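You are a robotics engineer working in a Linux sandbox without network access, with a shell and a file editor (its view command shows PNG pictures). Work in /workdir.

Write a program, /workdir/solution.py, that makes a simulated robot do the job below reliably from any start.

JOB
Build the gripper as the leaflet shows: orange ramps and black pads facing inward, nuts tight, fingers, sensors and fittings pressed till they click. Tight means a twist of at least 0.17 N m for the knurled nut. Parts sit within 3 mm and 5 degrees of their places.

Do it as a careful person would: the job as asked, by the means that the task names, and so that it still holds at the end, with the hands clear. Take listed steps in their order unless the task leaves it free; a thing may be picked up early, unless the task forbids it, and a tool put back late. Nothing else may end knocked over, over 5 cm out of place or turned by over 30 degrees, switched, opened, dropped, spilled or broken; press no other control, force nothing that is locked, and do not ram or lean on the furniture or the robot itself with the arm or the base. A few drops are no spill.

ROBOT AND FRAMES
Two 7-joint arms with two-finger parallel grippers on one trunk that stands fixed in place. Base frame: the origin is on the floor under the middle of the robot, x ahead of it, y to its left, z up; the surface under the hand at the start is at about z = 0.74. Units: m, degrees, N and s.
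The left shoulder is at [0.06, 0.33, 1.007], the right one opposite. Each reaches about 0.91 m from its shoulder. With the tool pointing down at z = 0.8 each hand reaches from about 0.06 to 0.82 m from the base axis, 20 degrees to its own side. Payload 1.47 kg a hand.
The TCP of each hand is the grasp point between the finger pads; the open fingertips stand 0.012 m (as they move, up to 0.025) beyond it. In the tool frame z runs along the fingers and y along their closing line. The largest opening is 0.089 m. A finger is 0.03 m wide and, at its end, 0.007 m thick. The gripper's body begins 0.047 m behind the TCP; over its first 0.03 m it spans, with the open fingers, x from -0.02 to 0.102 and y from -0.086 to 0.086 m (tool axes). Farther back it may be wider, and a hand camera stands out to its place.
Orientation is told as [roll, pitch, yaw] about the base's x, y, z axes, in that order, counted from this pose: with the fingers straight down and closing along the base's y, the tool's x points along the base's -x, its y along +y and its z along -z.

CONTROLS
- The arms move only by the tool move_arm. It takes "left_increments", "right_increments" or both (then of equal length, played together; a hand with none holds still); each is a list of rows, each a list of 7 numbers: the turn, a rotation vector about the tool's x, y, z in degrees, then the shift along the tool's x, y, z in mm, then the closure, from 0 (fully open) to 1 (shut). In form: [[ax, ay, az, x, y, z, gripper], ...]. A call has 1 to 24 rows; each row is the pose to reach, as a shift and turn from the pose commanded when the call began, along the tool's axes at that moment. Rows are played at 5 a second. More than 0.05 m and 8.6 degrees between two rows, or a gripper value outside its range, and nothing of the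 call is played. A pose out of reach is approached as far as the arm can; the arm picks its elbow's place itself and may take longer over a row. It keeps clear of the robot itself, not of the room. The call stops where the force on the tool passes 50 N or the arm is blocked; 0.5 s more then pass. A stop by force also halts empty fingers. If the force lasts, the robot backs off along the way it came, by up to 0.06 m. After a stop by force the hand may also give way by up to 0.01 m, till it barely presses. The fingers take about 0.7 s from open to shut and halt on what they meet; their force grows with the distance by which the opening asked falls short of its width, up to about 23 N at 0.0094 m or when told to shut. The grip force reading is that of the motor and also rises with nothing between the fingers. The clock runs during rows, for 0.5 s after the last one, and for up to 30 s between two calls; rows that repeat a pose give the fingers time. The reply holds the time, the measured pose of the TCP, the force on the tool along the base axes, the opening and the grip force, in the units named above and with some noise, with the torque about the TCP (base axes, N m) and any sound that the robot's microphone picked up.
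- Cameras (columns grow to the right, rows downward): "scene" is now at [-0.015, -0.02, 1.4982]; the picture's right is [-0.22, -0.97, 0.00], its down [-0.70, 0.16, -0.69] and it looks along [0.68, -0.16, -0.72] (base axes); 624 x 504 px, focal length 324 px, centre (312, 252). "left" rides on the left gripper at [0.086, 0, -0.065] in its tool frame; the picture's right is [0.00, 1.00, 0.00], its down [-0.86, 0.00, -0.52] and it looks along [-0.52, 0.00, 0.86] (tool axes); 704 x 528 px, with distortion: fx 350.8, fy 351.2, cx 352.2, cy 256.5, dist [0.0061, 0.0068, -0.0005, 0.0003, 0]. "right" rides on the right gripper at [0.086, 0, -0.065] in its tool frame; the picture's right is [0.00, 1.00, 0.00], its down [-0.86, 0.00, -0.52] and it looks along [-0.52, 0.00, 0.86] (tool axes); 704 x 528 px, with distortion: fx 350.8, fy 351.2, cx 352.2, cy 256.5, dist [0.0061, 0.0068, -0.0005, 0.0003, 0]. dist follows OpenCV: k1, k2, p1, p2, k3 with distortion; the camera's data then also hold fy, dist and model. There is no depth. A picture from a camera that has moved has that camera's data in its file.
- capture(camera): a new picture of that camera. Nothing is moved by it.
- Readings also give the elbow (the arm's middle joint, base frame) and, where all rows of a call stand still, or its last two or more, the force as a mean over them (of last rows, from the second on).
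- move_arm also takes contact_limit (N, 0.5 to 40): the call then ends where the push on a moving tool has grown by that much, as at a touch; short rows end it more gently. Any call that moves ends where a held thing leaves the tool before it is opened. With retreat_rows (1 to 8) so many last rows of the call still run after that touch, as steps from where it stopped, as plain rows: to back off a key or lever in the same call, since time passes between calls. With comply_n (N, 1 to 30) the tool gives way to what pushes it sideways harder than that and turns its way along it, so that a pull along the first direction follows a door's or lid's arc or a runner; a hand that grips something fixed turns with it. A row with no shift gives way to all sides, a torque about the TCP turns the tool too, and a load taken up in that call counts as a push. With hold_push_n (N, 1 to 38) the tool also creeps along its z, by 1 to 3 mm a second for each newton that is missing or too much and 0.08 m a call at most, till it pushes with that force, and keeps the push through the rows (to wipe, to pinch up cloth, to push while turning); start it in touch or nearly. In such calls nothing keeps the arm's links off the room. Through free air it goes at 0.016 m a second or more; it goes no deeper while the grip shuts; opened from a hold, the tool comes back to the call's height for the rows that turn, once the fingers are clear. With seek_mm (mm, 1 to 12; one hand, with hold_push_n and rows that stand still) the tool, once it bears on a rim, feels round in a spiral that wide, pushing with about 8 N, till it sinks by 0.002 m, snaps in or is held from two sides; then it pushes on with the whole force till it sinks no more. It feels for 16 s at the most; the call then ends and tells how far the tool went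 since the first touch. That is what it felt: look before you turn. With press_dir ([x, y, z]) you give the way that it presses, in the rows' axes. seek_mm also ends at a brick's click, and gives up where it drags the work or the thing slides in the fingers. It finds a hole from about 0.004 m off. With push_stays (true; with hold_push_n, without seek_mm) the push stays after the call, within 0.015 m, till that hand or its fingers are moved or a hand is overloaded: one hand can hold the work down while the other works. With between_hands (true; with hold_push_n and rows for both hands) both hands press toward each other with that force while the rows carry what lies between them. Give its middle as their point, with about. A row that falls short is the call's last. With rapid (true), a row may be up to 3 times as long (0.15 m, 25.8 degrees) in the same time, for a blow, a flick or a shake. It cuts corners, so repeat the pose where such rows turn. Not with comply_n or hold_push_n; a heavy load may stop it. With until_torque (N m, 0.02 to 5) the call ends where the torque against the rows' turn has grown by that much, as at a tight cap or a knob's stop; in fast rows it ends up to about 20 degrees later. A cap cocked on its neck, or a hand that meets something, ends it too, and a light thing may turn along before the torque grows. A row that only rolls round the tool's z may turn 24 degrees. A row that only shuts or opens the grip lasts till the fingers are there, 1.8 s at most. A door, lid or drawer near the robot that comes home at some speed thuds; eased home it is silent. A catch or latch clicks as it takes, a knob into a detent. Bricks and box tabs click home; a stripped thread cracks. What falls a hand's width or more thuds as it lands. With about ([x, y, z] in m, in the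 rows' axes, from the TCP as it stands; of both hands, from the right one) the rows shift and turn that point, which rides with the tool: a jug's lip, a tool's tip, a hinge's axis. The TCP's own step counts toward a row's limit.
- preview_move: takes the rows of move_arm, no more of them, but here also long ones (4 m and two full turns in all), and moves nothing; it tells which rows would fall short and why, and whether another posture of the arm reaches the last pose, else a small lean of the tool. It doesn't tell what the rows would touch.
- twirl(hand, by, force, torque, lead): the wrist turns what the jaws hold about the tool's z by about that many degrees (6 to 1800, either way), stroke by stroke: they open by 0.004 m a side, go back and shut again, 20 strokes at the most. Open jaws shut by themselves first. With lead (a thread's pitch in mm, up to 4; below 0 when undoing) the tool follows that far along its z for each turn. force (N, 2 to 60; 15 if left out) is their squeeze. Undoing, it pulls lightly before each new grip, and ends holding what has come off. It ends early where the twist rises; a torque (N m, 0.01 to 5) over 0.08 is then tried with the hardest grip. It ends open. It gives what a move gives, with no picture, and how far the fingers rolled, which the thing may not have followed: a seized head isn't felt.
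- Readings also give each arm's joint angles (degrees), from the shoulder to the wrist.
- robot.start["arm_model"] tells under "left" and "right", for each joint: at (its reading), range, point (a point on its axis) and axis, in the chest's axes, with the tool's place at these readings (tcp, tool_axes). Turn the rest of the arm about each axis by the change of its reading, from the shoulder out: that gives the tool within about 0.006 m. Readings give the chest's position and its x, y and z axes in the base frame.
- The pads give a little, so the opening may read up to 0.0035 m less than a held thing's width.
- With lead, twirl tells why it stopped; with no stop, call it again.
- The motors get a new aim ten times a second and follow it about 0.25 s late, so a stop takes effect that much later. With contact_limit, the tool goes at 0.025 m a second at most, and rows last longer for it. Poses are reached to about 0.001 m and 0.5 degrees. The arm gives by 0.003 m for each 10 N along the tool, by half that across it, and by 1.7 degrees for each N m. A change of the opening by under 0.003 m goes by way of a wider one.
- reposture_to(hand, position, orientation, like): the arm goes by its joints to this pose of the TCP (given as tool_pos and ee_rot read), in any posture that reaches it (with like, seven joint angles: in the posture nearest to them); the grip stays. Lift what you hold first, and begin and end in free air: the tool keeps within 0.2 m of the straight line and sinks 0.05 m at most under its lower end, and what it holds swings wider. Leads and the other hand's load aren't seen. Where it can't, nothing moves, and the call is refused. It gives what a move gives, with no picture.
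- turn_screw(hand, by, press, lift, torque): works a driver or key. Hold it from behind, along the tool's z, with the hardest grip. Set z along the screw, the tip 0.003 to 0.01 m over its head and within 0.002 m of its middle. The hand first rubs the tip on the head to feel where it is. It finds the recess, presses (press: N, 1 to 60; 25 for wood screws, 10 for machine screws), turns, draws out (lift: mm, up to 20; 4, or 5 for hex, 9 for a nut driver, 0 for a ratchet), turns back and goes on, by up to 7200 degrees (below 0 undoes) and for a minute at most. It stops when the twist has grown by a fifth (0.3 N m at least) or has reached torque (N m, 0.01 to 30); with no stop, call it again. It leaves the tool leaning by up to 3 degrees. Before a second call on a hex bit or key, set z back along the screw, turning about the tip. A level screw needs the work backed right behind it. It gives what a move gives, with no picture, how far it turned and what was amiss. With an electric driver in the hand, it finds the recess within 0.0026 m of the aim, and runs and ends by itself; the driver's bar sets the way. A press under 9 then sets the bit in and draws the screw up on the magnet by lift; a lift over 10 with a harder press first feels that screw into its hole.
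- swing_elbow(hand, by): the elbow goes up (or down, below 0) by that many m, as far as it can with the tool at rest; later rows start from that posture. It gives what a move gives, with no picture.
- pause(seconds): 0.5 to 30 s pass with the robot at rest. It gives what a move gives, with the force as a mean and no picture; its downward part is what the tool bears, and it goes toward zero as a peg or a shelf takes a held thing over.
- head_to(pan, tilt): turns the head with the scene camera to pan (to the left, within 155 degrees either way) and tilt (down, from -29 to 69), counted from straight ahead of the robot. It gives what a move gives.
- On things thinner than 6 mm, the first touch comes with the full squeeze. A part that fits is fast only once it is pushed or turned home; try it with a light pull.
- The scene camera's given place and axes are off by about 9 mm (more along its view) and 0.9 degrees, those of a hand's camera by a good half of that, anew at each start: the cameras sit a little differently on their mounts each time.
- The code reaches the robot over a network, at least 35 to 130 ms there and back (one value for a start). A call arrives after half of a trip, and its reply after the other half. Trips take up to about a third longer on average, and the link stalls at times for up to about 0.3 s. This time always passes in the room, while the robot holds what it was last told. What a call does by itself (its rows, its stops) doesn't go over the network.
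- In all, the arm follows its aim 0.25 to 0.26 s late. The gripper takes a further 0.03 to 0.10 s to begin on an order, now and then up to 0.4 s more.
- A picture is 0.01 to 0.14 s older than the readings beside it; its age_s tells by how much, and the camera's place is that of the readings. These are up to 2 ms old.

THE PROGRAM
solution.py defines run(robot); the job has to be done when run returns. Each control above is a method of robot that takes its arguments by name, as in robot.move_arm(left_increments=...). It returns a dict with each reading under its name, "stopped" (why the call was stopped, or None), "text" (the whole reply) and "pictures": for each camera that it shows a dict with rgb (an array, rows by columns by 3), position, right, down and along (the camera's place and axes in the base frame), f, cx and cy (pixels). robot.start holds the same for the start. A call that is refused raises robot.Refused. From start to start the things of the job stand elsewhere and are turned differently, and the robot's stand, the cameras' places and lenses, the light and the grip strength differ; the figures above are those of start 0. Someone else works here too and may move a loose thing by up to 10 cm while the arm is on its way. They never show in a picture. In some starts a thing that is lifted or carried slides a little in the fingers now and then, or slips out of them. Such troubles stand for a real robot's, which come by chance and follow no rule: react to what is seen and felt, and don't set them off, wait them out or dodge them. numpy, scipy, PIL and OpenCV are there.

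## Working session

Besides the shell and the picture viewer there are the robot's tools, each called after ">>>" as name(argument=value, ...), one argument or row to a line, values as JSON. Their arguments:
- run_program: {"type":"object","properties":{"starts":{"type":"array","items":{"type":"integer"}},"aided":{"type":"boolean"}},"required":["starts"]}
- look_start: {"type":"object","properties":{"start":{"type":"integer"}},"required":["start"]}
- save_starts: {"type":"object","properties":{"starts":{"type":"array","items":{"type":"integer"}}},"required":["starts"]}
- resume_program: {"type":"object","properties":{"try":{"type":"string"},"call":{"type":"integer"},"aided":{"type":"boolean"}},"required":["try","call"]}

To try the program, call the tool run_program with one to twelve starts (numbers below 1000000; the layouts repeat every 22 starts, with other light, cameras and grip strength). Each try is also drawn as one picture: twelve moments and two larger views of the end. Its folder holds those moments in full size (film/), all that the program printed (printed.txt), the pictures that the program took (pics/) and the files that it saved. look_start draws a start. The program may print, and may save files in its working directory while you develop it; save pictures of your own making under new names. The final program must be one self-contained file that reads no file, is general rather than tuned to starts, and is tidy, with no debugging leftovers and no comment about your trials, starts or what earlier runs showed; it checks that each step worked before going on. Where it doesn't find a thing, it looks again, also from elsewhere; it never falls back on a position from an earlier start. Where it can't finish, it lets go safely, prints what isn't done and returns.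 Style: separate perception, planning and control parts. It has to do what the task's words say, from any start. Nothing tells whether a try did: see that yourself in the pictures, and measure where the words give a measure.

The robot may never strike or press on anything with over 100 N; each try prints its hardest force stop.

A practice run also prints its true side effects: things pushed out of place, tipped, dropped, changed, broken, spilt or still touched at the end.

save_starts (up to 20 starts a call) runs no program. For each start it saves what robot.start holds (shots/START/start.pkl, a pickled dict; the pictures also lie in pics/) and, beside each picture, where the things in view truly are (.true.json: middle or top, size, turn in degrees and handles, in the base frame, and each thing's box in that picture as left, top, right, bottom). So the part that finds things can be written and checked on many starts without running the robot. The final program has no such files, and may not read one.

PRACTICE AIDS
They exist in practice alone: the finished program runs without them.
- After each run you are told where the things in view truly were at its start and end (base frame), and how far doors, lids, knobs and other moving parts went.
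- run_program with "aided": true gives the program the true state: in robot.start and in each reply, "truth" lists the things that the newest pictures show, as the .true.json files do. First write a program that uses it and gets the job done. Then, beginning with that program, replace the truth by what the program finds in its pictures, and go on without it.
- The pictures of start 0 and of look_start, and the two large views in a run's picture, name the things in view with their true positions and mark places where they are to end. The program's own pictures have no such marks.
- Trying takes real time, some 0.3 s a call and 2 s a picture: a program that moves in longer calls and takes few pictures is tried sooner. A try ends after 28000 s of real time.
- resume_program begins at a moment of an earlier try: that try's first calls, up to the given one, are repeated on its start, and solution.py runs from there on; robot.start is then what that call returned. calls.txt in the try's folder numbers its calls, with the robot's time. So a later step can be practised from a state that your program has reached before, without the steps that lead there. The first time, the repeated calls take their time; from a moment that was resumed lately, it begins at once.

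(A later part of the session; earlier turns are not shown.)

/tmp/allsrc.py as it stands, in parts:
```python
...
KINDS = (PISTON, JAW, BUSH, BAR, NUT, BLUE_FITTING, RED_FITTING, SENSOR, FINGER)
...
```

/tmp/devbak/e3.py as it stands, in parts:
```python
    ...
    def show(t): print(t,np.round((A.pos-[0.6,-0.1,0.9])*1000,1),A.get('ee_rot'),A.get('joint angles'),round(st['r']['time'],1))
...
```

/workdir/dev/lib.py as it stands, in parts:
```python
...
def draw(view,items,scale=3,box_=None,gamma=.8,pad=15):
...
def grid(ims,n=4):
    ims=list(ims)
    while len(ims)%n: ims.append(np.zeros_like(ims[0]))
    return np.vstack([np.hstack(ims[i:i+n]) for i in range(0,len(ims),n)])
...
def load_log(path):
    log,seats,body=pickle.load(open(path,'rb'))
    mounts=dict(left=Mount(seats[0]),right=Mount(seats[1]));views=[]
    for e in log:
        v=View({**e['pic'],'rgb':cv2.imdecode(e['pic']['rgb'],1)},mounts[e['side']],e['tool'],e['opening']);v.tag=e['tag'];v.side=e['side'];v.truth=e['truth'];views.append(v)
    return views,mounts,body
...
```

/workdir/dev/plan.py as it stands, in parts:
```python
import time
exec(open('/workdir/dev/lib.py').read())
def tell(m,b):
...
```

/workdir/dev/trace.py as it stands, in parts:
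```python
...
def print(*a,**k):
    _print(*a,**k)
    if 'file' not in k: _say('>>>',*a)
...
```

```bash
cd /workdir; for s in 0 1 2 3 4 5 6 8; do echo == $s; grep -B4 -E ">>>" runs/027_start$s/trace.txt | grep -v "reposture\|^--\|MAP" | cut -c1-175 | head -22; done
```

```text
== 0
 147.9      r move_arm {'contact_limit': 3} rel.goal [ 0.09 -0.73  0.79] F[-0.4  0.  -0.1] w12.0 g22.9 stopped in row 11 (right hand): TOUCH 
 151.5 MOVE left jaw: right jaw at [-110.    90.    18.5] up1.00 w12/22 lean0 u0 way[0. 0. 1.] st493/560 roll10/-41 -> seat
 153.0    locate #27  d[ 0.46 -0.73] a0.0 like 0.78 edge 0.76 j[-10  40  56 100 -38  60  11]
 157.6    locate #28 NONE d[0. 0.] a0.0 like 0.56 edge 0.86 j[ -6  46  50 102 -43  53  13]
 162.3 >>> left jaw: the part isn't where it was
 229.1 MOVE left jaw: right jaw at [-109.25   89.5    18.5 ] up1.00 w12/22 lean0 u0 way[0. 0. 1.] st493/560 roll9/-41 -> seat
 242.1    locate #45  d[-0.06 -0.12] a0.3 like 0.79 edge 0.78 j[ -5  37  49 101 -32  58   7]
 246.8    locate #46 NONE d[0. 0.] a0.0 like 0.46 edge 0.76 j[ -2  42  44 102 -37  51  10]
 251.5 >>> left jaw: the part isn't where it was
 382.5    seated #70 right jaw True edge [0.37, 0.7, 0.49, 0.34] colour 0.27
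 382.5 MOVE left bush: right bush at [-26.99 115.54   8.  ] up1.00 w16/26 lean0 u0 way[0. 0. 1.] st573/579 roll-49/-23 -> seat
 385.5    locate #71  d[ 0.05 -0.17] a0.0 like 0.97 edge 0.99 j[  2  55  49  74 -42  69 -52]
 390.2   avoid right [-26.95 115.37  27.95] ()
 394.6 >>> left bush: the fingers met something on their way to the part
1126.0    seated #124 red fitting True edge [0.86, 0.44, 0.47, 0.29] colour 0.83
1126.0 MOVE left sensor: right sensor at [152.38  10.17  14.  ] up1.00 w14/24 lean20 u-5 way[0. 0. 1.] st602/427 roll36/-13 -> [-110.  110.    0.]
1131.0    locate #125  d[-0.35  0.03] a0.3 like 0.98 edge 1.00 j[ -2  60  39  63 -47  51  34]
1135.8   avoid right [143.69   9.03  36.61] ()
1140.2 >>> left sensor: the fingers met something on their way to the part
1360.0    locate #161  d[ 0.43 -0.12] a0.3 like 0.83 edge 0.77 j[ -6  75  47  65 -23  26 -44]
1361.8    grip 22.2 g23.1 F[-0.1 -0.8 -0.9]
1372.1    held #162 finger shift[ 4.26  0.   -4.71] across 0.38 along -6.34 pitch 2.8 support 0.95 j[ 54  25  -3 118 -65  40 121]
== 1
  70.5 MOVE piston: left piston at [-63.14  72.57  11.4 ] up1.00 w22/29 lean0 u11 way[-0.09  0.95  0.29] st523/456 roll2/0 -> [-120.  110.    0.]
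  96.3    locate #19  d[-1.07 -0.52] a0.0 like 0.74 edge 0.67 j[-22  45  48 101 -40  53  -2]
 101.0    locate #20 NONE d[0. 0.] a0.0 like 0.00 edge 0.00 j[-12  50  45  94 -42  54   3]
 105.7 >>> piston: the part isn't where it was
 171.8 MOVE piston: left piston at [-60.94  71.11  11.4 ] up1.00 w22/29 lean10 u10 way[0.09 0.95 0.29] st491/422 roll-16/3 -> [-110.  110.    0.]
 198.8    locate #37  d[-0.83 -0.46] a0.0 like 0.77 edge 0.64 j[-32  48  54 106 -45  43 -17]
 203.7    locate #38 NONE d[0. 0.] a0.0 like 0.13 edge 0.07 j[-22  50  50 102 -47  42 -11]
 208.4 >>> piston: the part isn't where it was
 273.5 MOVE piston: left piston at [-58.66  71.09  11.4 ] up1.00 w22/29 lean10 u10 way[0.07 0.96 0.29] st493/422 roll-16/3 -> [-110.  110.    0.]
 304.7    locate #55  d[-0.57 -0.72] a0.0 like 0.84 edge 0.75 j[-32  48  54 105 -45  44 -18]
 309.5    locate #56 NONE d[0. 0.] a0.0 like 0.06 edge 0.05 j[-22  51  50 101 -46  42 -11]
 314.2 >>> piston: the part isn't where it was
 379.3 MOVE piston: left piston at [-58.04  74.03  11.4 ] up1.00 w22/32 lean10 u10 way[-0.86  0.42  0.29] st493/422 roll-17/3 -> [-110.  110.    0.]
 403.7    locate #73  d[-0.1  0.2] a0.0 like 0.85 edge 0.76 j[-30  39  53 118 -41  36 -12]
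 408.5    locate #74 NONE d[0. 0.] a0.0 like 0.09 edge 0.15 j[-20  48  47 102 -42  41 -14]
 413.2 >>> piston: the part isn't where it was
 478.3 MOVE piston: left piston at [-58.12  74.18  11.4 ] up1.00 w22/32 lean10 u10 way[-0.85  0.44  0.29] st492/422 roll-17/3 -> [-110.  110.    0.]
 502.0    locate #91  d[-0.25 -0.23] a0.0 like 0.81 edge 0.69 j[-30  39  53 118 -42  36 -12]
 506.6    locate #92 NONE d[0. 0.] a0.0 like 0.12 edge 0.15 j[-20  49  47 102 -43  41 -13]
 511.3 >>> piston: the part isn't where it was
 577.7 MOVE piston: left piston at [-58.23  74.12  11.4 ] up1.00 w22/32 lean10 u10 way[-0.86  0.42  0.29] st492/422 roll-17/3 -> [-110.  110.    0.]
 601.9    locate #109  d[-0.01  0.2 ] a0.0 like 0.82 edge 0.70 j[-30  39  53 118 -41  36 -13]
== 2
 115.2    seated #22 piston True edge [0.65, 0.55, 0.41, 0.43] colour 0.88
 115.2 MOVE left jaw: right jaw at [  50.67 -296.64   18.5 ] up1.00 w12/22 lean0 u0 way[0. 0. 1.] st550/561 roll-10/-41 -> seat
 118.7    locate #23  d[ 0.21 -0.03] a0.1 like 0.83 edge 0.85 j[-42  50  53  83 -41  67 -10]
 123.5    locate #24 NONE d[0. 0.] a0.0 like 0.50 edge 0.73 j[-40  56  50  85 -46  61  -8]
 128.3 >>> left jaw: the part isn't where it was
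 193.4 MOVE left jaw: right jaw at [  50.6  -296.83   18.5 ] up1.00 w12/22 lean0 u0 way[0. 0. 1.] st550/561 roll-10/-41 -> seat
 205.1    locate #41  d[0.17 0.58] a0.2 like 0.84 edge 0.86 j[-32  43  37  84 -28  62 -17]
 209.7    locate #42 NONE d[0. 0.] a0.0 like 0.56 edge 0.80 j[-32  49  35  86 -32  56 -15]
 214.5 >>> left jaw: the part isn't where it was
 280.9 MOVE left jaw: right jaw at [  50.84 -296.61   18.5 ] up1.00 w12/22 lean0 u0 way[0. 0. 1.] st550/561 roll-10/-41 -> seat
 294.2    locate #59  d[-0.01  0.24] a0.1 like 0.82 edge 0.83 j[-32  43  38  84 -28  62 -17]
 299.1    locate #60 NONE d[0. 0.] a0.0 like 0.52 edge 0.83 j[-31  48  34  86 -31  55 -15]
 303.9 >>> left jaw: the part isn't where it was
 370.4 MOVE left jaw: right jaw at [  50.75 -296.95   18.5 ] up1.00 w12/22 lean0 u0 way[0. 0. 1.] st550/561 roll-10/-41 -> seat
 383.0    locate #77  d[0.32 0.49] a0.2 like 0.86 edge 0.87 j[-32  43  37  84 -28  63 -17]
 387.9    locate #78 NONE d[0. 0.] a0.0 like 0.54 edge 0.79 j[-32  49  36  85 -32  56 -14]
 392.6 >>> left jaw: the part isn't where it was
 459.1 MOVE left jaw: right jaw at [  50.44 -296.54   18.5 ] up1.00 w12/22 lean0 u0 way[0. 0. 1.] st550/561 roll-10/-41 -> seat
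 471.9    locate #95  d[0.4 0.2] a0.8 like 0.82 edge 0.81 j[-32  43  38  84 -28  62 -17]
 476.6    locate #96 NONE d[0. 0.] a0.0 like 0.51 edge 0.82 j[-31  49  34  86 -31  55 -15]
 481.4 >>> left jaw: the part isn't where it was
 548.1 MOVE left jaw: right jaw at [  50.67 -296.39   18.5 ] up1.00 w12/22 lean0 u0 way[0. 0. 1.] st550/561 roll-10/-41 -> seat
== 3
 163.0 MOVE right jaw: right jaw at [  39.81 -111.55   18.5 ] up1.00 w12/22 lean0 u0 way[0. 0. 1.] st573/577 roll80/51 -> seat
 174.1    locate #27  d[-0.11 -0.4 ] a0.2 like 0.95 edge 0.80 j[ -8  51  44  75 -35  68  75]
 180.1   avoid right [  38.02 -114.19   42.38] ()
 184.3 >>> right jaw: the fingers met something on their way to the part
 252.5 MOVE right jaw: right jaw at [  39.91 -111.61   18.5 ] up1.00 w12/22 lean0 u0 way[0. 0. 1.] st573/577 roll-100/-129 -> seat
 268.4    locate #44  d[ 0.06 -0.15] a0.4 like 0.96 edge 0.83 j[ -13   55   54   74  -44   72 -101]
 273.2    locate #45 NONE d[0. 0.] a0.0 like 0.59 edge 0.80 j[-12  60  51  76 -48  66 -99]
 278.0 >>> right jaw: the part isn't where it was
 347.4 MOVE right jaw: right jaw at [  40.01 -111.74   18.5 ] up1.00 w12/22 lean0 u0 way[0. 0. 1.] st573/577 roll-100/-129 -> seat
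 364.7    locate #62  d[-0.24 -0.07] a0.7 like 0.97 edge 0.85 j[ -13   56   55   74  -46   73 -100]
 369.6    locate #63 NONE d[0. 0.] a0.0 like 0.57 edge 0.78 j[ -12   60   52   76  -48   66 -100]
 374.4 >>> right jaw: the part isn't where it was
 509.2 MOVE left bush: left bush at [-160. -140.    8.] up1.00 w16/26 lean0 u0 way[0. 0. 1.] st540/547 roll1/-29 -> seat
 522.0    locate #87  d[0.94 0.09] a0.0 like 0.99 edge 1.00 j[-106  -42  146   87   26   59  -37]
 526.6   avoid left [-159.06 -139.91   27.95] ()
 531.1 >>> left bush: the fingers met something on their way to the part
 771.1 MOVE left nut: right nut at [ -18.93 -102.33    8.  ] up1.00 w25/35 lean20 u2 way[-0.66 -0.7   0.29] st493/462 roll-53/-2 -> [-160.  130.    0.]
 780.9    locate #122  d[ 0.26 -0.1 ] a0.0 like 0.89 edge 0.79 j[-45  51  63 115 -39  41 -53]
 784.9      r move_arm {'contact_limit': 4} rel.aim [ 32.75  32.58 -12.73] F[-0.8 -0.5  2.6] w34.7 g0.1 stopped in row 15 (right hand): TOUCH 
 784.9   avoid right [ -18.68 -115.52   28.93] ()
 788.3 >>> left nut: the fingers met something on their way to the part
1094.5 MOVE right nut: right nut at [ -19.33 -100.05    8.  ] up1.00 w25/35 lean20 u7 way[-0.72 -0.63  0.29] st449/404 roll-20/-81 -> [-160. -120.    0.]
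== 4
  69.8 MOVE piston: right piston at [-58.31 136.93  11.4 ] up1.00 w22/32 lean0 u0 way[0. 0. 1.] st590/567 roll3/5 -> seat
  96.2    locate #19  d[ 0.23 -0.45] a0.0 like 0.77 edge 0.68 j[-118  -54  142   68   32   68  -35]
 100.8   avoid right [-58.08 136.48  31.42] ()
 105.3 >>> piston: the fingers met something on their way to the part
 245.3 MOVE right jaw: right jaw at [131.98 -11.94  18.5 ] up1.00 w12/22 lean20 u-9 way[0. 0. 1.] st603/420 roll-7/43 -> [-158.71  117.52    0.  ]
 258.7    locate #44  d[-0.22 -0.06] a0.8 like 0.90 edge 0.69 j[ -8  63  50  62 -42  53 -12]
 263.4    locate #45 NONE d[0. 0.] a0.0 like 0.58 edge 0.74 j[ -7  68  46  65 -44  46 -10]
 268.1 >>> right jaw: the part isn't where it was
1067.9 MOVE right sensor: right sensor at [80.16 44.01 14.  ] up1.00 w14/24 lean10 u-8 way[0. 0. 1.] st615/466 roll27/3 -> [-160.  120.    0.]
1082.8    locate #108  d[-0.63 -0.32] a0.4 like 0.95 edge 1.00 j[  6  62  44  58 -43  64  21]
1087.4   avoid right [80.86 44.26 39.85] ()
1091.8 >>> right sensor: the fingers met something on their way to the part
1260.6 MOVE right finger: right finger at [ 142.41 -219.27   26.  ] up1.00 w22/32 lean30 u5 way[0. 0. 1.] st591/457 roll-83/-81 -> [-160.95  120.31    0.  ]
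1273.8    locate #136  d[ 0.25 -0.36] a0.4 like 0.87 edge 0.75 j[-12  60  49  67 -75  75 -77]
1278.6    locate #137 NONE d[0. 0.] a0.0 like 0.36 edge 0.61 j[-11  66  47  67 -79  71 -74]
1283.2 >>> right finger: the part isn't where it was
1349.4 MOVE right finger: right finger at [ 142.36 -219.27   26.  ] up1.00 w22/32 lean30 u5 way[0. 0. 1.] st591/457 roll-83/-81 -> [-160.95  120.31    0.  ]
1360.8    locate #154  d[ 0.57 -0.59] a0.3 like 0.86 edge 0.72 j[ -5  55  34  68 -63  68 -80]
1365.5    locate #155 NONE d[0. 0.] a0.0 like 0.36 edge 0.65 j[ -4  61  31  67 -66  63 -76]
1370.2 >>> right finger: the part isn't where it was
1496.7      r move_arm {'contact_limit': 6} rel.goal [ 0.82  0.8  10.7 ] F[ 0.3 -0.5  0.9] w22.1 g27.3 stopped in row 5 (right hand): TOUCH 
1498.4      r move_arm {'contact_limit': 12} rel.goal [ 0.42  0.2  -0.5 ] F[-0.8  0.2  1.3] w22.1 g27.5 stopped in row 6 (right hand): TOUCH {'heard': 'snap'}
== 5
 200.3 MOVE left bush: left bush at [ 37.33 182.13   8.  ] up1.00 w16/26 lean0 u0 way[0. 0. 1.] st560/569 roll-5/-25 -> seat
 211.0    locate #34  d[-0.17 -0.04] a0.0 like 0.98 edge 0.98 j[-17  52  52  80 -43  67  -5]
 215.6    locate #35 NONE d[0. 0.] a0.0 like -0.36 edge 0.09 j[-16  58  49  81 -47  62  -3]
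 220.5 >>> left bush: the part isn't where it was
 911.3 MOVE left finger: left finger at [-217.99   -1.69   26.  ] up1.00 w22/32 lean0 u0 way[0. 0. 1.] st435/593 roll64/-36 -> seat
 924.5    locate #88  d[-0.28  0.04] a0.5 like 0.87 edge 0.73 j[-104  -21  149  117   15   45   30]
 930.4   avoid left [-219.27   -1.55   27.92] ()
 934.5 >>> left finger: the fingers met something on their way to the part
1076.6 MOVE right finger: right finger at [-218.18   -1.63   26.  ] up1.00 w22/32 lean0 u0 way[0. 0. 1.] st378/556 roll68/-43 -> seat
1087.2    locate #113  d[-0.1  -0.08] a0.6 like 0.88 edge 0.75 j[-108  -12  147  130   10   41   38]
1091.8   avoid right [-219.27   -1.6    27.92] ()
1096.2 >>> right finger: the fingers met something on their way to the part
1194.4    held #132 finger shift[-0.18  0.25  0.06] across 0.25 along 0.18 pitch 1.4 support 0.91 j[ 19  60  36  49 -31  78 -44]
1198.0      l move_arm {'contact_limit': 6} rel.goal [ 0.19  0.41 -0.3 ] F[-0.1 -0.2 -0.6] w22.0 g22.1 stopped in row 8 (left hand): TOUCH {'heard': 'snap'}
1201.2    seated #133 right finger True edge [0.81, 0.58, 0.58, 0.41] colour 0.78
1209.9 >>> The gripper is built.
== 6
 150.1 MOVE right jaw: right jaw at [ -76.69 -256.97   18.5 ] up1.00 w12/22 lean0 u0 way[0. 0. 1.] st427/576 roll-5/141 -> seat
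 161.3    locate #27  d[0.04 0.06] a0.9 like 0.77 edge 0.74 j[-47  30  62 117 -33  53  -5]
 166.2    locate #28 NONE d[0. 0.] a0.0 like 0.55 edge 0.82 j[-41  36  53 119 -41  46  -2]
 171.0 >>> right jaw: the part isn't where it was
 924.1    seated #81 right nut True edge [0.89, 0.36, 0.28, 0.23] colour 0.63
 924.1 MOVE blue fitting: right blue fitting at [  39.92 -123.38   13.  ] up1.00 w16/26 lean0 u0 way[0. 0. 1.] st571/567 roll73/57 -> seat
 928.1    locate #82  d[0.06 0.05] a0.0 like 0.85 edge 0.81 j[20 42 -1 78  1 60 49]
 932.8    locate #83 NONE d[0. 0.] a0.0 like 0.57 edge 0.86 j[20 48 -1 80  1 52 49]
 937.6 >>> blue fitting: the part isn't where it was
1007.4 MOVE blue fitting: right blue fitting at [  39.88 -123.29   13.  ] up1.00 w16/26 lean0 u0 way[0. 0. 1.] st571/567 roll73/57 -> seat
1014.7    locate #100  d[-0.01  0.25] a0.0 like 0.82 edge 0.78 j[  0  46  28  77 -23  63  62]
1019.6    locate #101 NONE d[0. 0.] a0.0 like 0.59 edge 0.87 j[  1  51  26  79 -24  56  63]
1024.4 >>> blue fitting: the part isn't where it was
1093.5 MOVE blue fitting: right blue fitting at [  39.91 -123.28   13.  ] up1.00 w16/26 lean0 u0 way[0. 0. 1.] st571/567 roll73/57 -> seat
1100.7    locate #118  d[-0.12  0.19] a0.0 like 0.84 edge 0.80 j[  1  46  27  77 -22  63  61]
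1105.4    locate #119 NONE d[0. 0.] a0.0 like 0.60 edge 0.88 j[  1  51  26  79 -25  56  63]
1110.2 >>> blue fitting: the part isn't where it was
1179.0 MOVE blue fitting: right blue fitting at [  40.06 -123.37   13.  ] up1.00 w16/26 lean0 u0 way[0. 0. 1.] st571/567 roll73/57 -> seat
1186.4    locate #136  d[-0.23  0.26] a0.0 like 0.85 edge 0.82 j[  0  46  28  77 -23  63  62]
1191.1    locate #137 NONE d[0. 0.] a0.0 like 0.58 edge 0.85 j[  2  51  26  79 -24  56  62]
1195.9 >>> blue fitting: the part isn't where it was
1264.6 MOVE blue fitting: right blue fitting at [  39.87 -123.38   13.  ] up1.00 w16/26 lean0 u0 way[0. 0. 1.] st571/567 roll73/57 -> seat
== 8
 936.3    grip 21.9 g27.8 F[ 0.4 -0.4 -0.6]
 945.2    held #82 finger shift[ 1.49  0.   -1.51] across 0.26 along -2.11 pitch 1.5 support 0.63 j[-132  -56  151   53   24   76  -65]
 949.1      l move_arm {'contact_limit': 6} rel.goal [ 0.58  0.12 -0.1 ] F[-1.2  0.9  3.2] w21.9 g27.8  {'heard': 'snap'}
 953.5    seated #83 left finger True edge [0.53, 0.36, 0.33, 0.29] colour 1.09
 953.5 >>> right finger: there is no way to take such a part
1026.0 >>> right finger: there is no way to take such a part
1100.6 >>> right finger: there is no way to take such a part
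1176.8 >>> right finger: there is no way to take such a part
1251.2 >>> right finger: there is no way to take such a part
1361.0 >>> right finger: there is no way to take such a part
1436.7 >>> right finger: there is no way to take such a part
1510.5 >>> right finger: there is no way to take such a part
1584.9 >>> right finger: there is no way to take such a part
1599.9 >>> Not done: right finger
```

```bash
cd /workdir && grep -B12 -A3 "390.2" runs/027_start0/trace.txt | cut -c1-200; grep -n -B6 -A3 " 390.2 s" runs/027_start0/calls.txt;  grep -n -B8 -A3 " 100.8 s" runs/027_start4/calls.txt; grep -B6 "100.8" runs/027_start4/trace.txt | cut -c1-200
```

```text
 353.3      r move_arm {'contact_limit': 12} rel.goal [ 0.56  0.67 -0.8 ] F[0.1 0.1 0.5] w12.1 g23.2 stopped in row 5 (right hand): TOUCH 
 356.5    seated #66 left jaw True edge [0.66, 0.53, 0.4, 0.33] colour 0.57
 356.5 MOVE right jaw: right jaw at [-143.78  205.45   18.5 ] up1.00 w12/22 lean0 u0 way[0. 0. 1.] st538/536 roll22/-47 -> seat
 359.4    locate #67  d[-0.13 -0.  ] a0.1 like 0.99 edge 0.87 j[ 13  44  44  87 -33  63  18]
 364.1    locate #68  d[0.13 0.54] a0.0 like 0.82 edge 0.81 j[ 15  49  40  89 -36  56  20]
 366.1    grip 11.8 g22.3 F[ 0.   0.3 -0.3]
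 373.7    held #69 jaw shift[ 0.23 -0.2  -0.47] across 0.26 along -0.50 pitch 0.8 support 0.77 j[-18  45  51  89 -37  65 -48]
 376.7      r move_arm {'contact_limit': 6} rel.goal [ 0.48 -0.47  2.5 ] F[ 0.8  0.3 -1.3] w11.8 g22.8 stopped in row 5 (right hand): TOUCH 
 378.1      r move_arm {'contact_limit': 12} rel.goal [ 0.48 -0.27  0.4 ] F[-5.7 -2.   6. ] w11.8 g23.0  
 382.5    seated #70 right jaw True edge [0.37, 0.7, 0.49, 0.34] colour 0.27
 382.5 MOVE left bush: right bush at [-26.99 115.54   8.  ] up1.00 w16/26 lean0 u0 way[0. 0. 1.] st573/579 roll-49/-23 -> seat
 385.5    locate #71  d[ 0.05 -0.17] a0.0 like 0.97 edge 0.99 j[  2  55  49  74 -42  69 -52]
 390.2   avoid right [-26.95 115.37  27.95] ()
 394.6 >>> left bush: the fingers met something on their way to the part
 402.6      r reposture_to {} F[-0.1  0.2 -0.2] w26.5 g0.0  
 436.5      l reposture_to {} F[1.4 0.7 0. ] w88.8 g0.0  
197-197 380.9 s move_arm
198-198 382.5 s move_arm
199-199 382.6 s capture
200-200 383.3 s preview_move
201-201 385.5 s move_arm
202-202 385.6 s capture
203:203 390.2 s move_arm
204-204 394.6 s move_arm
205-205 396.2 s move_arm
206-206 400.6 s move_arm
42-42 69.8 s capture
43-43 82.7 s move_arm
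44-44 86.8 s move_arm
45-45 89.5 s reposture_to
46-46 89.6 s preview_move
47-47 95.2 s move_arm
48-48 96.2 s move_arm
49-49 96.2 s capture
50:50 100.8 s move_arm
51-51 105.3 s move_arm
52-52 106.8 s move_arm
53-53 111.4 s move_arm
   8.7      r reposture_to {} F[-0.2 -0.1 -0.2] w88.7 g0.2  
  44.7      r reposture_to {} F[-0.1 -1.1 -0.6] w88.7 g0.1  
  69.8 MAP 16 views (to #18) body [629.99 -40.24 740.07] -0.01: 14/14 []
  69.8 MOVE piston: right piston at [-58.31 136.93  11.4 ] up1.00 w22/32 lean0 u0 way[0. 0. 1.] st590/567 roll3/5 -> seat
  89.5      l reposture_to {} F[ 0.1 -0.5 -0.4] w88.6 g0.0  
  96.2    locate #19  d[ 0.23 -0.45] a0.0 like 0.77 edge 0.68 j[-118  -54  142   68   32   68  -35]
 100.8   avoid right [-58.08 136.48  31.42] ()
```

```bash
cd /workdir && cat > solution.py <<'EOF'
import numpy as np
def run(robot):
    r=robot.start
    print(r["right_tool_pos"],r["right_ee_rot"],r["right_ft_force"],r.get("right_mean force"),r["stopped"],r["text"].split('head pan')[1])
    def mv(z,g,n=4,**k):
        r=robot.move_arm(right_increments=[[0,0,0,0,0,-z,g]]*n,**k)
        print(z,g,r["right_tool_pos"],r["right_ft_force"],r["stopped"])
    g=1-r["right_grip_width"]/.0889
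    mv(0,g);mv(.1,g);mv(5,g);mv(5,g)
EOF
```

```text
(no output)
```

>>> resume_program(
  try="027_start4",
  call=50,
)

```text
start 4: the program ran to its end; ended at 106 s after 4 calls; force stops 0; side effects: none; picture: runs/028_start4/film.png
truly, at the start (base frame, m): brass piston middle [0.572, 0.096, 0.752], turned -179.0 degrees; guide bar middle [0.484, -0.081, 0.757], turned -92.0 degrees; sliding jaw middle [0.566, -0.152, 0.758], turned -114.0 degrees; spacer bush middle [0.678, 0.098, 0.748], turned 149.0 degrees; sliding jaw middle [0.762, -0.052, 0.758], turned -43.0 degrees; spacer bush middle [0.571, -0.288, 0.748], turned 154.0 degrees; gripper finger middle [0.558, 0.192, 0.766], turned 90.0 degrees; knurled nut middle [0.757, 0.152, 0.748], turned 48.0 degrees; jaw sensor middle [0.71, 0.004, 0.754], turned 114.0 degrees; blue air fitting middle [0.648, -0.164, 0.753], turned 88.0 degrees; gripper finger middle [0.773, -0.26, 0.766], turned 122.0 degrees; knurled nut middle [0.496, -0.282, 0.748], turned 37.0 degrees; jaw sensor middle [0.532, -0.055, 0.754], turned 25.0 degrees; red air fitting middle [0.589, -0.197, 0.753], turned 125.0 degrees
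truly, at the end (base frame, m): brass piston middle [0.572, 0.096, 0.752], turned -179.0 degrees; guide bar middle [0.484, -0.081, 0.757], turned -92.0 degrees; sliding jaw middle [0.566, -0.152, 0.758], turned -114.0 degrees; spacer bush middle [0.678, 0.098, 0.748], turned 149.0 degrees; sliding jaw middle [0.762, -0.052, 0.758], turned -43.0 degrees; spacer bush middle [0.571, -0.288, 0.748], turned 154.0 degrees; gripper finger middle [0.558, 0.192, 0.766], turned 90.0 degrees; knurled nut middle [0.757, 0.152, 0.748], turned 48.0 degrees; jaw sensor middle [0.71, 0.004, 0.754], turned 114.0 degrees; blue air fitting middle [0.648, -0.164, 0.753], turned 88.0 degrees; gripper finger middle [0.773, -0.26, 0.766], turned 122.0 degrees; jaw sensor middle [0.532, -0.055, 0.754], turned 25.0 degrees; red air fitting middle [0.589, -0.197, 0.753], turned 125.0 degrees; battery cover middle [0.685, 0.65, 0.749], turned -90.0 degrees; green encoder battery middle [0.73, 0.49, 0.752], turned -90.0 degrees; gripper leaflet middle [0.914, -0.078, 0.873], turned -90.0 degrees
[0.5714, 0.0992, 0.7726] [0.0, 0.1, -120.1] [0.1, -0.3, -0.2] [-0.02, -0.19, -0.1] None , tilt: [-12.9, 40.8]
0 0.6467941507311586 [0.5713, 0.0992, 0.7727] [-0.6, -0.9, 0.4] None
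0.1 0.6467941507311586 [0.5714, 0.0992, 0.7727] [-0.2, -0.9, -1.0] None
5 0.6467941507311586 [0.5715, 0.0981, 0.778] [0.8, 0.7, 0.8] None
5 0.6467941507311586 [0.5715, 0.0991, 0.7825] [0.1, 0.5, 0.2] None
```

```bash
cd /workdir && cat > dev/show.py <<'EOF'
# show.py RUN n n n ... : pictures of the log with the believed pose drawn
exec(open('/workdir/dev/lib.py').read())
ims=[]
for spec in sys.argv[1:]:
    run,ns=spec.split(':')
    path=glob.glob(f'/workdir/runs/{run}/log.pkl')[0];log=pickle.load(open(path,'rb'))[0]
    views,mounts,body=load_log(path)
    for n in ns.split(','):
        e=log[int(n)];v=views[int(n)]
        if 'kind' in e: im=draw(v,[(KINDS[e['kind']].shape,e['pose'])],400,pad=int(os.environ.get('PAD',45)))
        else: im=cv2.resize(v.rgb[::-1,::-1,::-1],(400,400))
        im=cv2.resize(im,(400,400));cv2.putText(im,f"{run[-7:]} #{n} {e['tag']}",(4,16),0,.5,(0,255,255),1);ims.append(im)
cv2.imwrite('/tmp/show.png',grid(ims,min(4,len(ims))))
EOF
python dev/show.py 027_start1:19,20,37,38 027_start2:23,24 027_start6:82,83 027_start4:136,137 027_start0:70 020_start7:65
```

```text
(no output)
```

View /tmp/show.png

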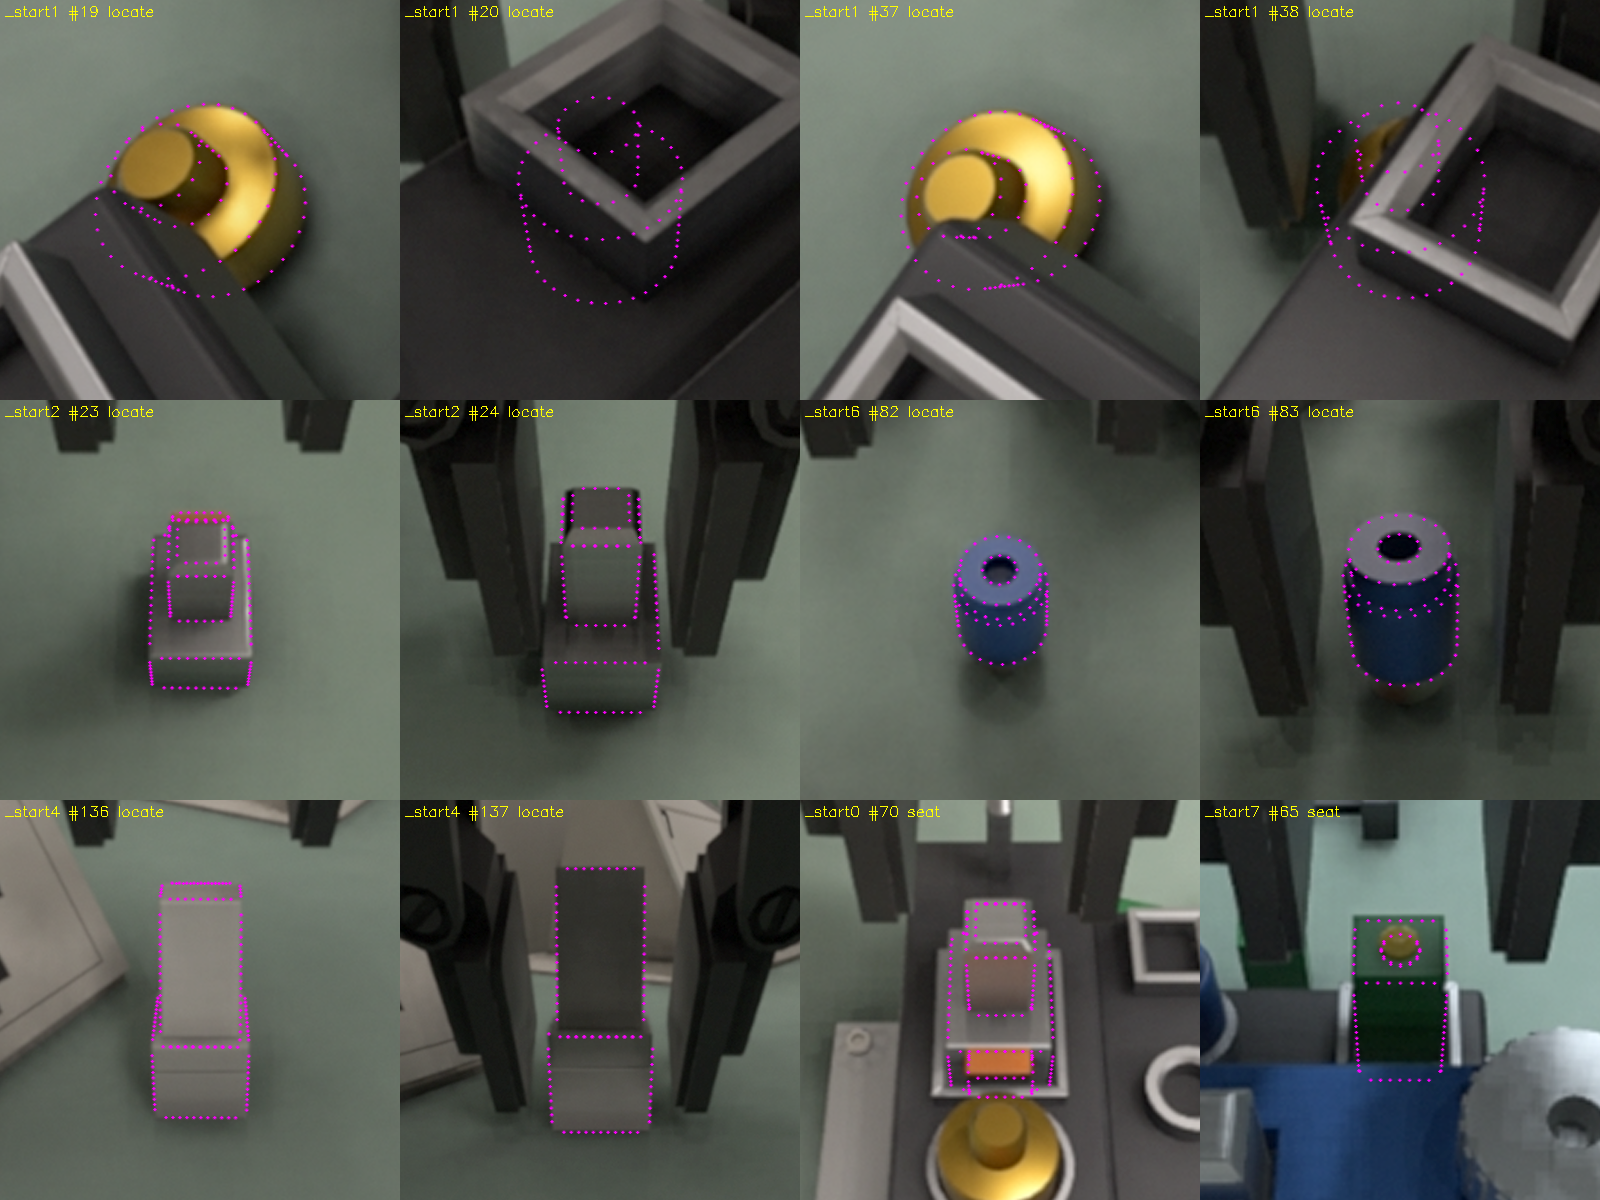

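```bash
cd /workdir && grep -h " held #" runs/027_*/trace.txt | wc -l; grep " held #" runs/027_*/trace.txt | sed 's/runs.027_//; s/.trace.txt//' | awk '{for(i=1;i<=NF;i++){if($i=="across")a=$(i+1);if($i=="along")b=$(i+1);if($i=="pitch")c=$(i+1);if($i=="support")d=$(i+1)} if(a>0.6||b>2.9||b<-2.9||c>2.5||d<0.55)print}' | cut -c1-150; grep -A14 "1360.0" runs/027_start0/trace.txt | cut -c1-170; echo; grep -h "seated" runs/027_*/trace.txt | sed 's/.*#[0-9]* //; s/left //; s/right //' | sort | awk '{printf "%s; ", $0} END{print ""}' | sed 's/True edge//g; s/colour/c/g' | fold -w 4000
```

```text
103
start0: 140.6    held #25 jaw shift[ 1.41 -0.1  -2.62] across 0.89 along -2.84 pitch 3.5 support 0.70 j[-12  53  58  80 -45  71 -41]
start0: 144.8    held #26 jaw shift[-0.89 -0.09  2.14] across 0.92 along 2.13 pitch 4.9 support 0.76 j[ -6  46  52  97 -40  62  11]
start0:1372.1    held #162 finger shift[ 4.26  0.   -4.71] across 0.38 along -6.34 pitch 2.8 support 0.95 j[ 54  25  -3 118 -65  40 121]
start0:1489.5    held #182 finger shift[-1.   -0.11 -0.01] across 0.63 along 0.79 pitch 1.9 support 0.84 j[  0  34  25  89 -16  60 120]
start3: 761.1    held #120 guide bar shift[-1.5  -0.02  0.34] across 0.83 along 1.29 pitch 0.1 support 0.89 j[  1  57  53  67 -44  76 -40]
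start3: 916.5    held #144 nut shift[-0.33 -0.02 -0.67] across 0.71 along -0.23 pitch 0.0 support 0.94 j[-125  -43  136   84   30   66  -39]
start4: 200.2    held #38 piston shift[-2.28  0.07  1.95] across 0.23 along 2.99 pitch 0.4 support 0.70 j[ -1  49  42  78 -33  66   0]
start4: 387.4    held #67 jaw shift[-0.46  0.01  3.87] across 2.31 along 3.14 pitch 1.8 support 0.81 j[-10  48  50  83 -38  67 -45]
start4:1253.6    held #134 finger shift[ 2.36 -0.01 -1.84] across 0.01 along -2.99 pitch 1.7 support 0.72 j[  1  56  53  67 -43  76 -40]
start5: 416.9    held #66 nut shift[ 1.12  0.13 -0.08] across 0.74 along -0.85 pitch 0.2 support 0.96 j[-123  -48  134   76   35   70  -36]
start5: 630.5    held #70 nut shift[-0.06  0.01 -0.89] across 0.67 along -0.58 pitch 0.9 support 0.94 j[-20  47  56  88 -41  68  -1]
start5:1033.5    held #107 finger shift[-4.58  0.08 -3.45] across 5.55 along 1.44 pitch 14.5 support 0.68 j[-130  -48  148   68   25   70  -71]
start5:1036.9    held #108 finger shift[4.4  0.04 3.34] across 5.27 along -1.63 pitch 13.0 support 0.74 j[-123  -19  150  125   36   43 -112]
start6: 467.1    held #69 nut shift[-0.24 -0.05 -1.27] across 1.07 along -0.73 pitch 0.4 support 0.94 j[-10  44  47  84 -34  67  -3]
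start8: 327.1    held #48 nut shift[-1.06  0.18 -0.49] across 1.11 along 0.41 pitch 1.2 support 0.95 j[  2  49  42  72 -33  70   1]
1360.0    locate #161  d[ 0.43 -0.12] a0.3 like 0.83 edge 0.77 j[ -6  75  47  65 -23  26 -44]
1361.8    grip 22.2 g23.1 F[-0.1 -0.8 -0.9]
1372.1    held #162 finger shift[ 4.26  0.   -4.71] across 0.38 along -6.34 pitch 2.8 support 0.95 j[ 54  25  -3 118 -65  40 121]
1375.4      r move_arm {'contact_limit': 3} rel.goal [ 2.06 -0.64  7.11] F[-0.5  0.2  1.2] w22.2 g23.2 stopped in row 11 (right hand): TOUCH 
1375.4 >>> right finger: the place on the table isn't free
1382.5    held #163 finger shift[ 0.18 -0.   -0.35] across 0.12 along -0.38 pitch 0.3 support 0.90 j[-38  67  69 118 -34  30 -62]
1385.3      r move_arm {'contact_limit': 3} rel.goal [1.08 0.5  6.91] F[1.1 0.1 0.3] w22.2 g22.7 stopped in row 10 (right hand): TOUCH 
1394.6      r reposture_to {} F[-0.3  0.2 -0.4] w30.7 g0.0  
1430.0      l reposture_to {} F[ 0.4  0.1 -1.5] w88.4 g0.0  
1455.9 MAP 16 views (to #179) body [629.93 -90.22 739.82] -0.02: 1/1 []
1455.9 MOVE right finger: right finger at [-139.68  121.76   26.  ] up1.00 w22/32 lean0 u0 way[0. 0. 1.] st486/537 roll-39/133 -> seat
1470.9    locate #180  d[-0.06  0.08] a0.3 like 0.89 edge 0.88 j[ -7  42  58 102 -41  60 -36]
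1475.8    locate #181  d[-0.06  0.04] a0.2 like 0.88 edge 0.84 j[ -3  48  51 103 -46  53 -34]
1477.6    grip 21.7 g22.5 F[-0.9 -0.6 -0.3]
1489.5    held #182 finger shift[-1.   -0.11 -0.01] across 0.63 along 0.79 pitch 1.9 support 0.84 j[  0  34  25  89 -16  60 120]

blue fitting  [0.82, 0.43, 0.46, 0.26] c 0.41; blue fitting  [0.86, 0.43, 0.49, 0.27] c 0.45; blue fitting  [0.88, 0.44, 0.46, 0.33] c 0.52; blue fitting  [0.94, 0.46, 0.46, 0.27] c 0.42; bush  [0.66, 0.69, 0.5, 0.52] c 0.81; bush  [0.77, 0.55, 0.53, 0.49] c 0.83; bush  [0.78, 0.71, 0.5, 0.46] c 0.77; bush  [0.8, 0.74, 0.44, 0.44] c 0.79; bush  [0.86, 0.44, 0.43, 0.41] c 0.78; bush  [0.86, 0.66, 0.42, 0.41] c 0.77; bush  [0.87, 0.52, 0.52, 0.44] c 0.82; bush  [0.87, 0.6, 0.5, 0.44] c 0.81; bush  [0.89, 0.49, 0.52, 0.48] c 0.81; bush  [0.91, 0.54, 0.48, 0.36] c 0.83; bush  [0.92, 0.55, 0.51, 0.45] c 0.80; bush  [0.92, 0.58, 0.47, 0.48] c 0.82; finger  [0.47, 0.36, 0.44, 0.41] c 0.79; finger  [0.53, 0.36, 0.33, 0.29] c 1.09; finger  [0.55, 0.48, 0.44, 0.4] c 1.06; finger  [0.57, 0.47, 0.44, 0.39] c 1.16; finger  [0.67, 0.4, 0.39, 0.36] c 0.90; finger  [0.77, 0.7, 0.44, 0.58] c 0.92; finger  [0.81, 0.58, 0.58, 0.41] c 0.78; guide bar  [0.19, 0.38, 0.33, 0.33] c 0.79; guide bar  [0.28, 0.24, 0.43, 0.45] c 0.79; guide bar  [0.38, 0.5, 0.55, 0.43] c 0.83; guide bar  [0.54, 0.53, 0.36, 0.3] c 0.82; guide bar  [0.74, 0.44, 0.37, 0.33] c 0.82; guide bar  [0.9, 0.53, 0.5, 0.37] c 0.86; jaw  [0.37, 0.7, 0.49, 0.34] c 0.27; jaw  [0.43, 0.4, 0.33, 0.32] c 0.59; jaw  [0.5, 0.38, 0.4, 0.35] c 0.47; jaw  [0.51, 0.35, 0.41, 0.3] c 0.50; jaw  [0.52, 0.27, 0.41, 0.34] c 0.61; jaw  [0.55, 0.88, 0.66, 0.45] c 0.23; jaw  [0.61, 0.45, 0.49, 0.34] c 0.70; jaw  [0.64, 0.55, 0.55, 0.47] c 0.78; jaw  [0.66, 0.34, 0.42, 0.34] c 0.29; jaw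  [0.66, 0.53, 0.4, 0.33] c 0.57; jaw  [0.73, 0.67, 0.51, 0.29] c 0.89; jaw  [0.78, 0.53, 0.55, 0.48] c 0.61; nut  [0.62, 0.19, 0.22, 0.21] c 0.56; nut  [0.63, 0.23, 0.14, 0.15] c 0.75; nut  [0.77, 0.25, 0.25, 0.17] c 0.73; nut  [0.77, 0.39, 0.21, 0.21] c 0.67; nut  [0.79, 0.29, 0.18, 0.12] c 0.77; nut  [0.79, 0.33, 0.22, 0.25] c 0.67; nut  [0.81, 0.28, 0.29, 0.35] c 0.55; nut  [0.82, 0.29, 0.23, 0.24] c 0.66; nut  [0.84, 0.26, 0.25, 0.19] c 0.70; nut  [0.86, 0.36, 0.23, 0.21] c 0.69; nut  [0.89, 0.36, 0.28, 0.23] c 0.63; piston  [0.48, 0.52, 0.35, 0.34] c 0.87; piston  [0.55, 0.54, 0.31, 0.41] c 0.86; piston  [0.58, 0.52, 0.38, 0.43] c 0.85; piston  [0.61, 0.37, 0.4, 0.39] c 0.86; piston  [0.65, 0.55, 0.41, 0.43] c 0.88; piston  [0.76, 0.55, 0.37, 0.42] c 0.89; piston  [0.82, 0.56, 0.58, 0.5] c 0.89; red fitting  [0.79, 0.44, 0.41, 0.32] c 0.80; red fitting  [0.79, 0.45, 0.46, 0.35] c 0.82; red fitting  [0.86, 0.44, 0.47, 0.29] c 0.83; red fitting  [0.87, 0.43, 0.44, 0.3] c 0.87; sensor  [0.37, 0.41, 0.34, 0.26] c 0.68; sensor  [0.39, 0.7, 0.49, 0.31] c 0.63; sensor  [0.54, 0.59, 0.42, 0.26] c 0.71; sensor  [0.57, 0.4, 0.38, 0.28] c 0.63; sensor  [0.59, 0.64, 0.39, 0.38] c 0.68; sensor  [0.62, 0.73, 0.55, 0.4] c 0.68; sensor  [0.71, 0.61, 0.47, 0.34] c 0.75; sensor  [0.78, 0.59, 0.48, 0.37] c 0.81; 
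```

```bash
cd /workdir && PAD=25 python dev/show.py 027_start0:25,26,162,163 027_start4:67,68 027_start5:107,108 027_start6:69 027_start8:48 027_start3:120 027_start4:134; grep -B3 -A8 "387.4" runs/027_start4/trace.txt | cut -c1-170;  grep -B3 -A8 "1033.5" runs/027_start5/trace.txt | cut -c1-170
```

```text
 373.6    locate #65  d[0.17 0.59] a0.4 like 0.89 edge 0.69 j[  0  44  57  97 -41  62 -48]
 378.2    locate #66  d[-0.   -0.09] a0.1 like 0.87 edge 0.73 j[  2  49  53  99 -46  56 -45]
 380.0    grip 12.3 g27.8 F[ 0.3 -0.3 -0.2]
 387.4    held #67 jaw shift[-0.46  0.01  3.87] across 2.31 along 3.14 pitch 1.8 support 0.81 j[-10  48  50  83 -38  67 -45]
 389.1      r move_arm {'contact_limit': 15} rel.goal [ 0.23  0.85 21.31] F[-0.5  0.2 -1. ] w12.3 g27.8  
 393.1    held #68 jaw shift[ 0.65 -0.03 -0.42] across 0.20 along -0.74 pitch 0.9 support 0.71 j[  6  39  47 102 -35  53   9]
 396.3      r move_arm {'contact_limit': 3} rel.goal [0.27 0.64 0.31] F[0.1 0.4 0.2] w12.3 g27.7 stopped in row 11 (right hand): TOUCH 
 399.8 MOVE right jaw: right jaw at [-160.   120.    18.5] up1.00 w12/22 lean0 u0 way[0. 0. 1.] st501/555 roll10/-43 -> seat
 401.2    locate #69  d[0.26 0.98] a0.2 like 0.92 edge 0.73 j[  5  38  48  98 -33  59   7]
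 405.9    locate #70  d[ 0.23 -0.06] a0.3 like 0.78 edge 0.72 j[  9  44  43 100 -37  52  10]
 407.7    grip 12.2 g27.5 F[ 0.   0.9 -0.4]
 415.0    held #71 jaw shift[ 0.47 -0.09 -0.49] across 0.09 along -0.68 pitch 0.4 support 0.70 j[ -9  47  49  82 -37  67 -45]
1016.4    locate #105  d[ 0.41 -0.11] a0.0 like 0.84 edge 0.68 j[-126  -57  128   73   45   71   69]
1021.0    locate #106  d[-0.03 -0.18] a0.6 like 0.89 edge 0.77 j[-127  -62  131   74   47   64   69]
1022.8    grip 21.9 g22.1 F[0.6 0.8 0.5]
1033.5    held #107 finger shift[-4.58  0.08 -3.45] across 5.55 along 1.44 pitch 14.5 support 0.68 j[-130  -48  148   68   25   70  -71]
1036.9    held #108 finger shift[4.4  0.04 3.34] across 5.27 along -1.63 pitch 13.0 support 0.74 j[-123  -19  150  125   36   43 -112]
1040.1      l move_arm {'contact_limit': 3} rel.goal [-1.26 -0.51  0.3 ] F[-0.4  0.6  0.9] w21.9 g21.9 stopped in row 11 (left hand): TOUCH 
1043.7 MOVE left finger: right finger at [-160.  120.   26.] up1.00 w22/32 lean0 u0 way[0. 0. 1.] st505/584 roll-0/-38 -> seat
1050.4      l reposture_to {} F[ 0.7 -0.2 -0.6] w31.5 g0.1  
1054.9    locate #109  d[-1.22 -1.55] a1.0 like 0.91 edge 0.93 j[-104  -36  142   98   26   55  -39]
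1059.5    locate #110  d[0.01 0.28] a0.3 like 0.90 edge 0.88 j[-106  -41  146  101   30   47  -43]
1061.3    grip 22.2 g21.7 F[-0.1 -0.1 -0.5]
1068.6    held #111 finger shift[-1.    0.05  0.12] across 0.52 along 0.86 pitch 1.6 support 0.92 j[-129  -46  146   72   26   69  -74]
```

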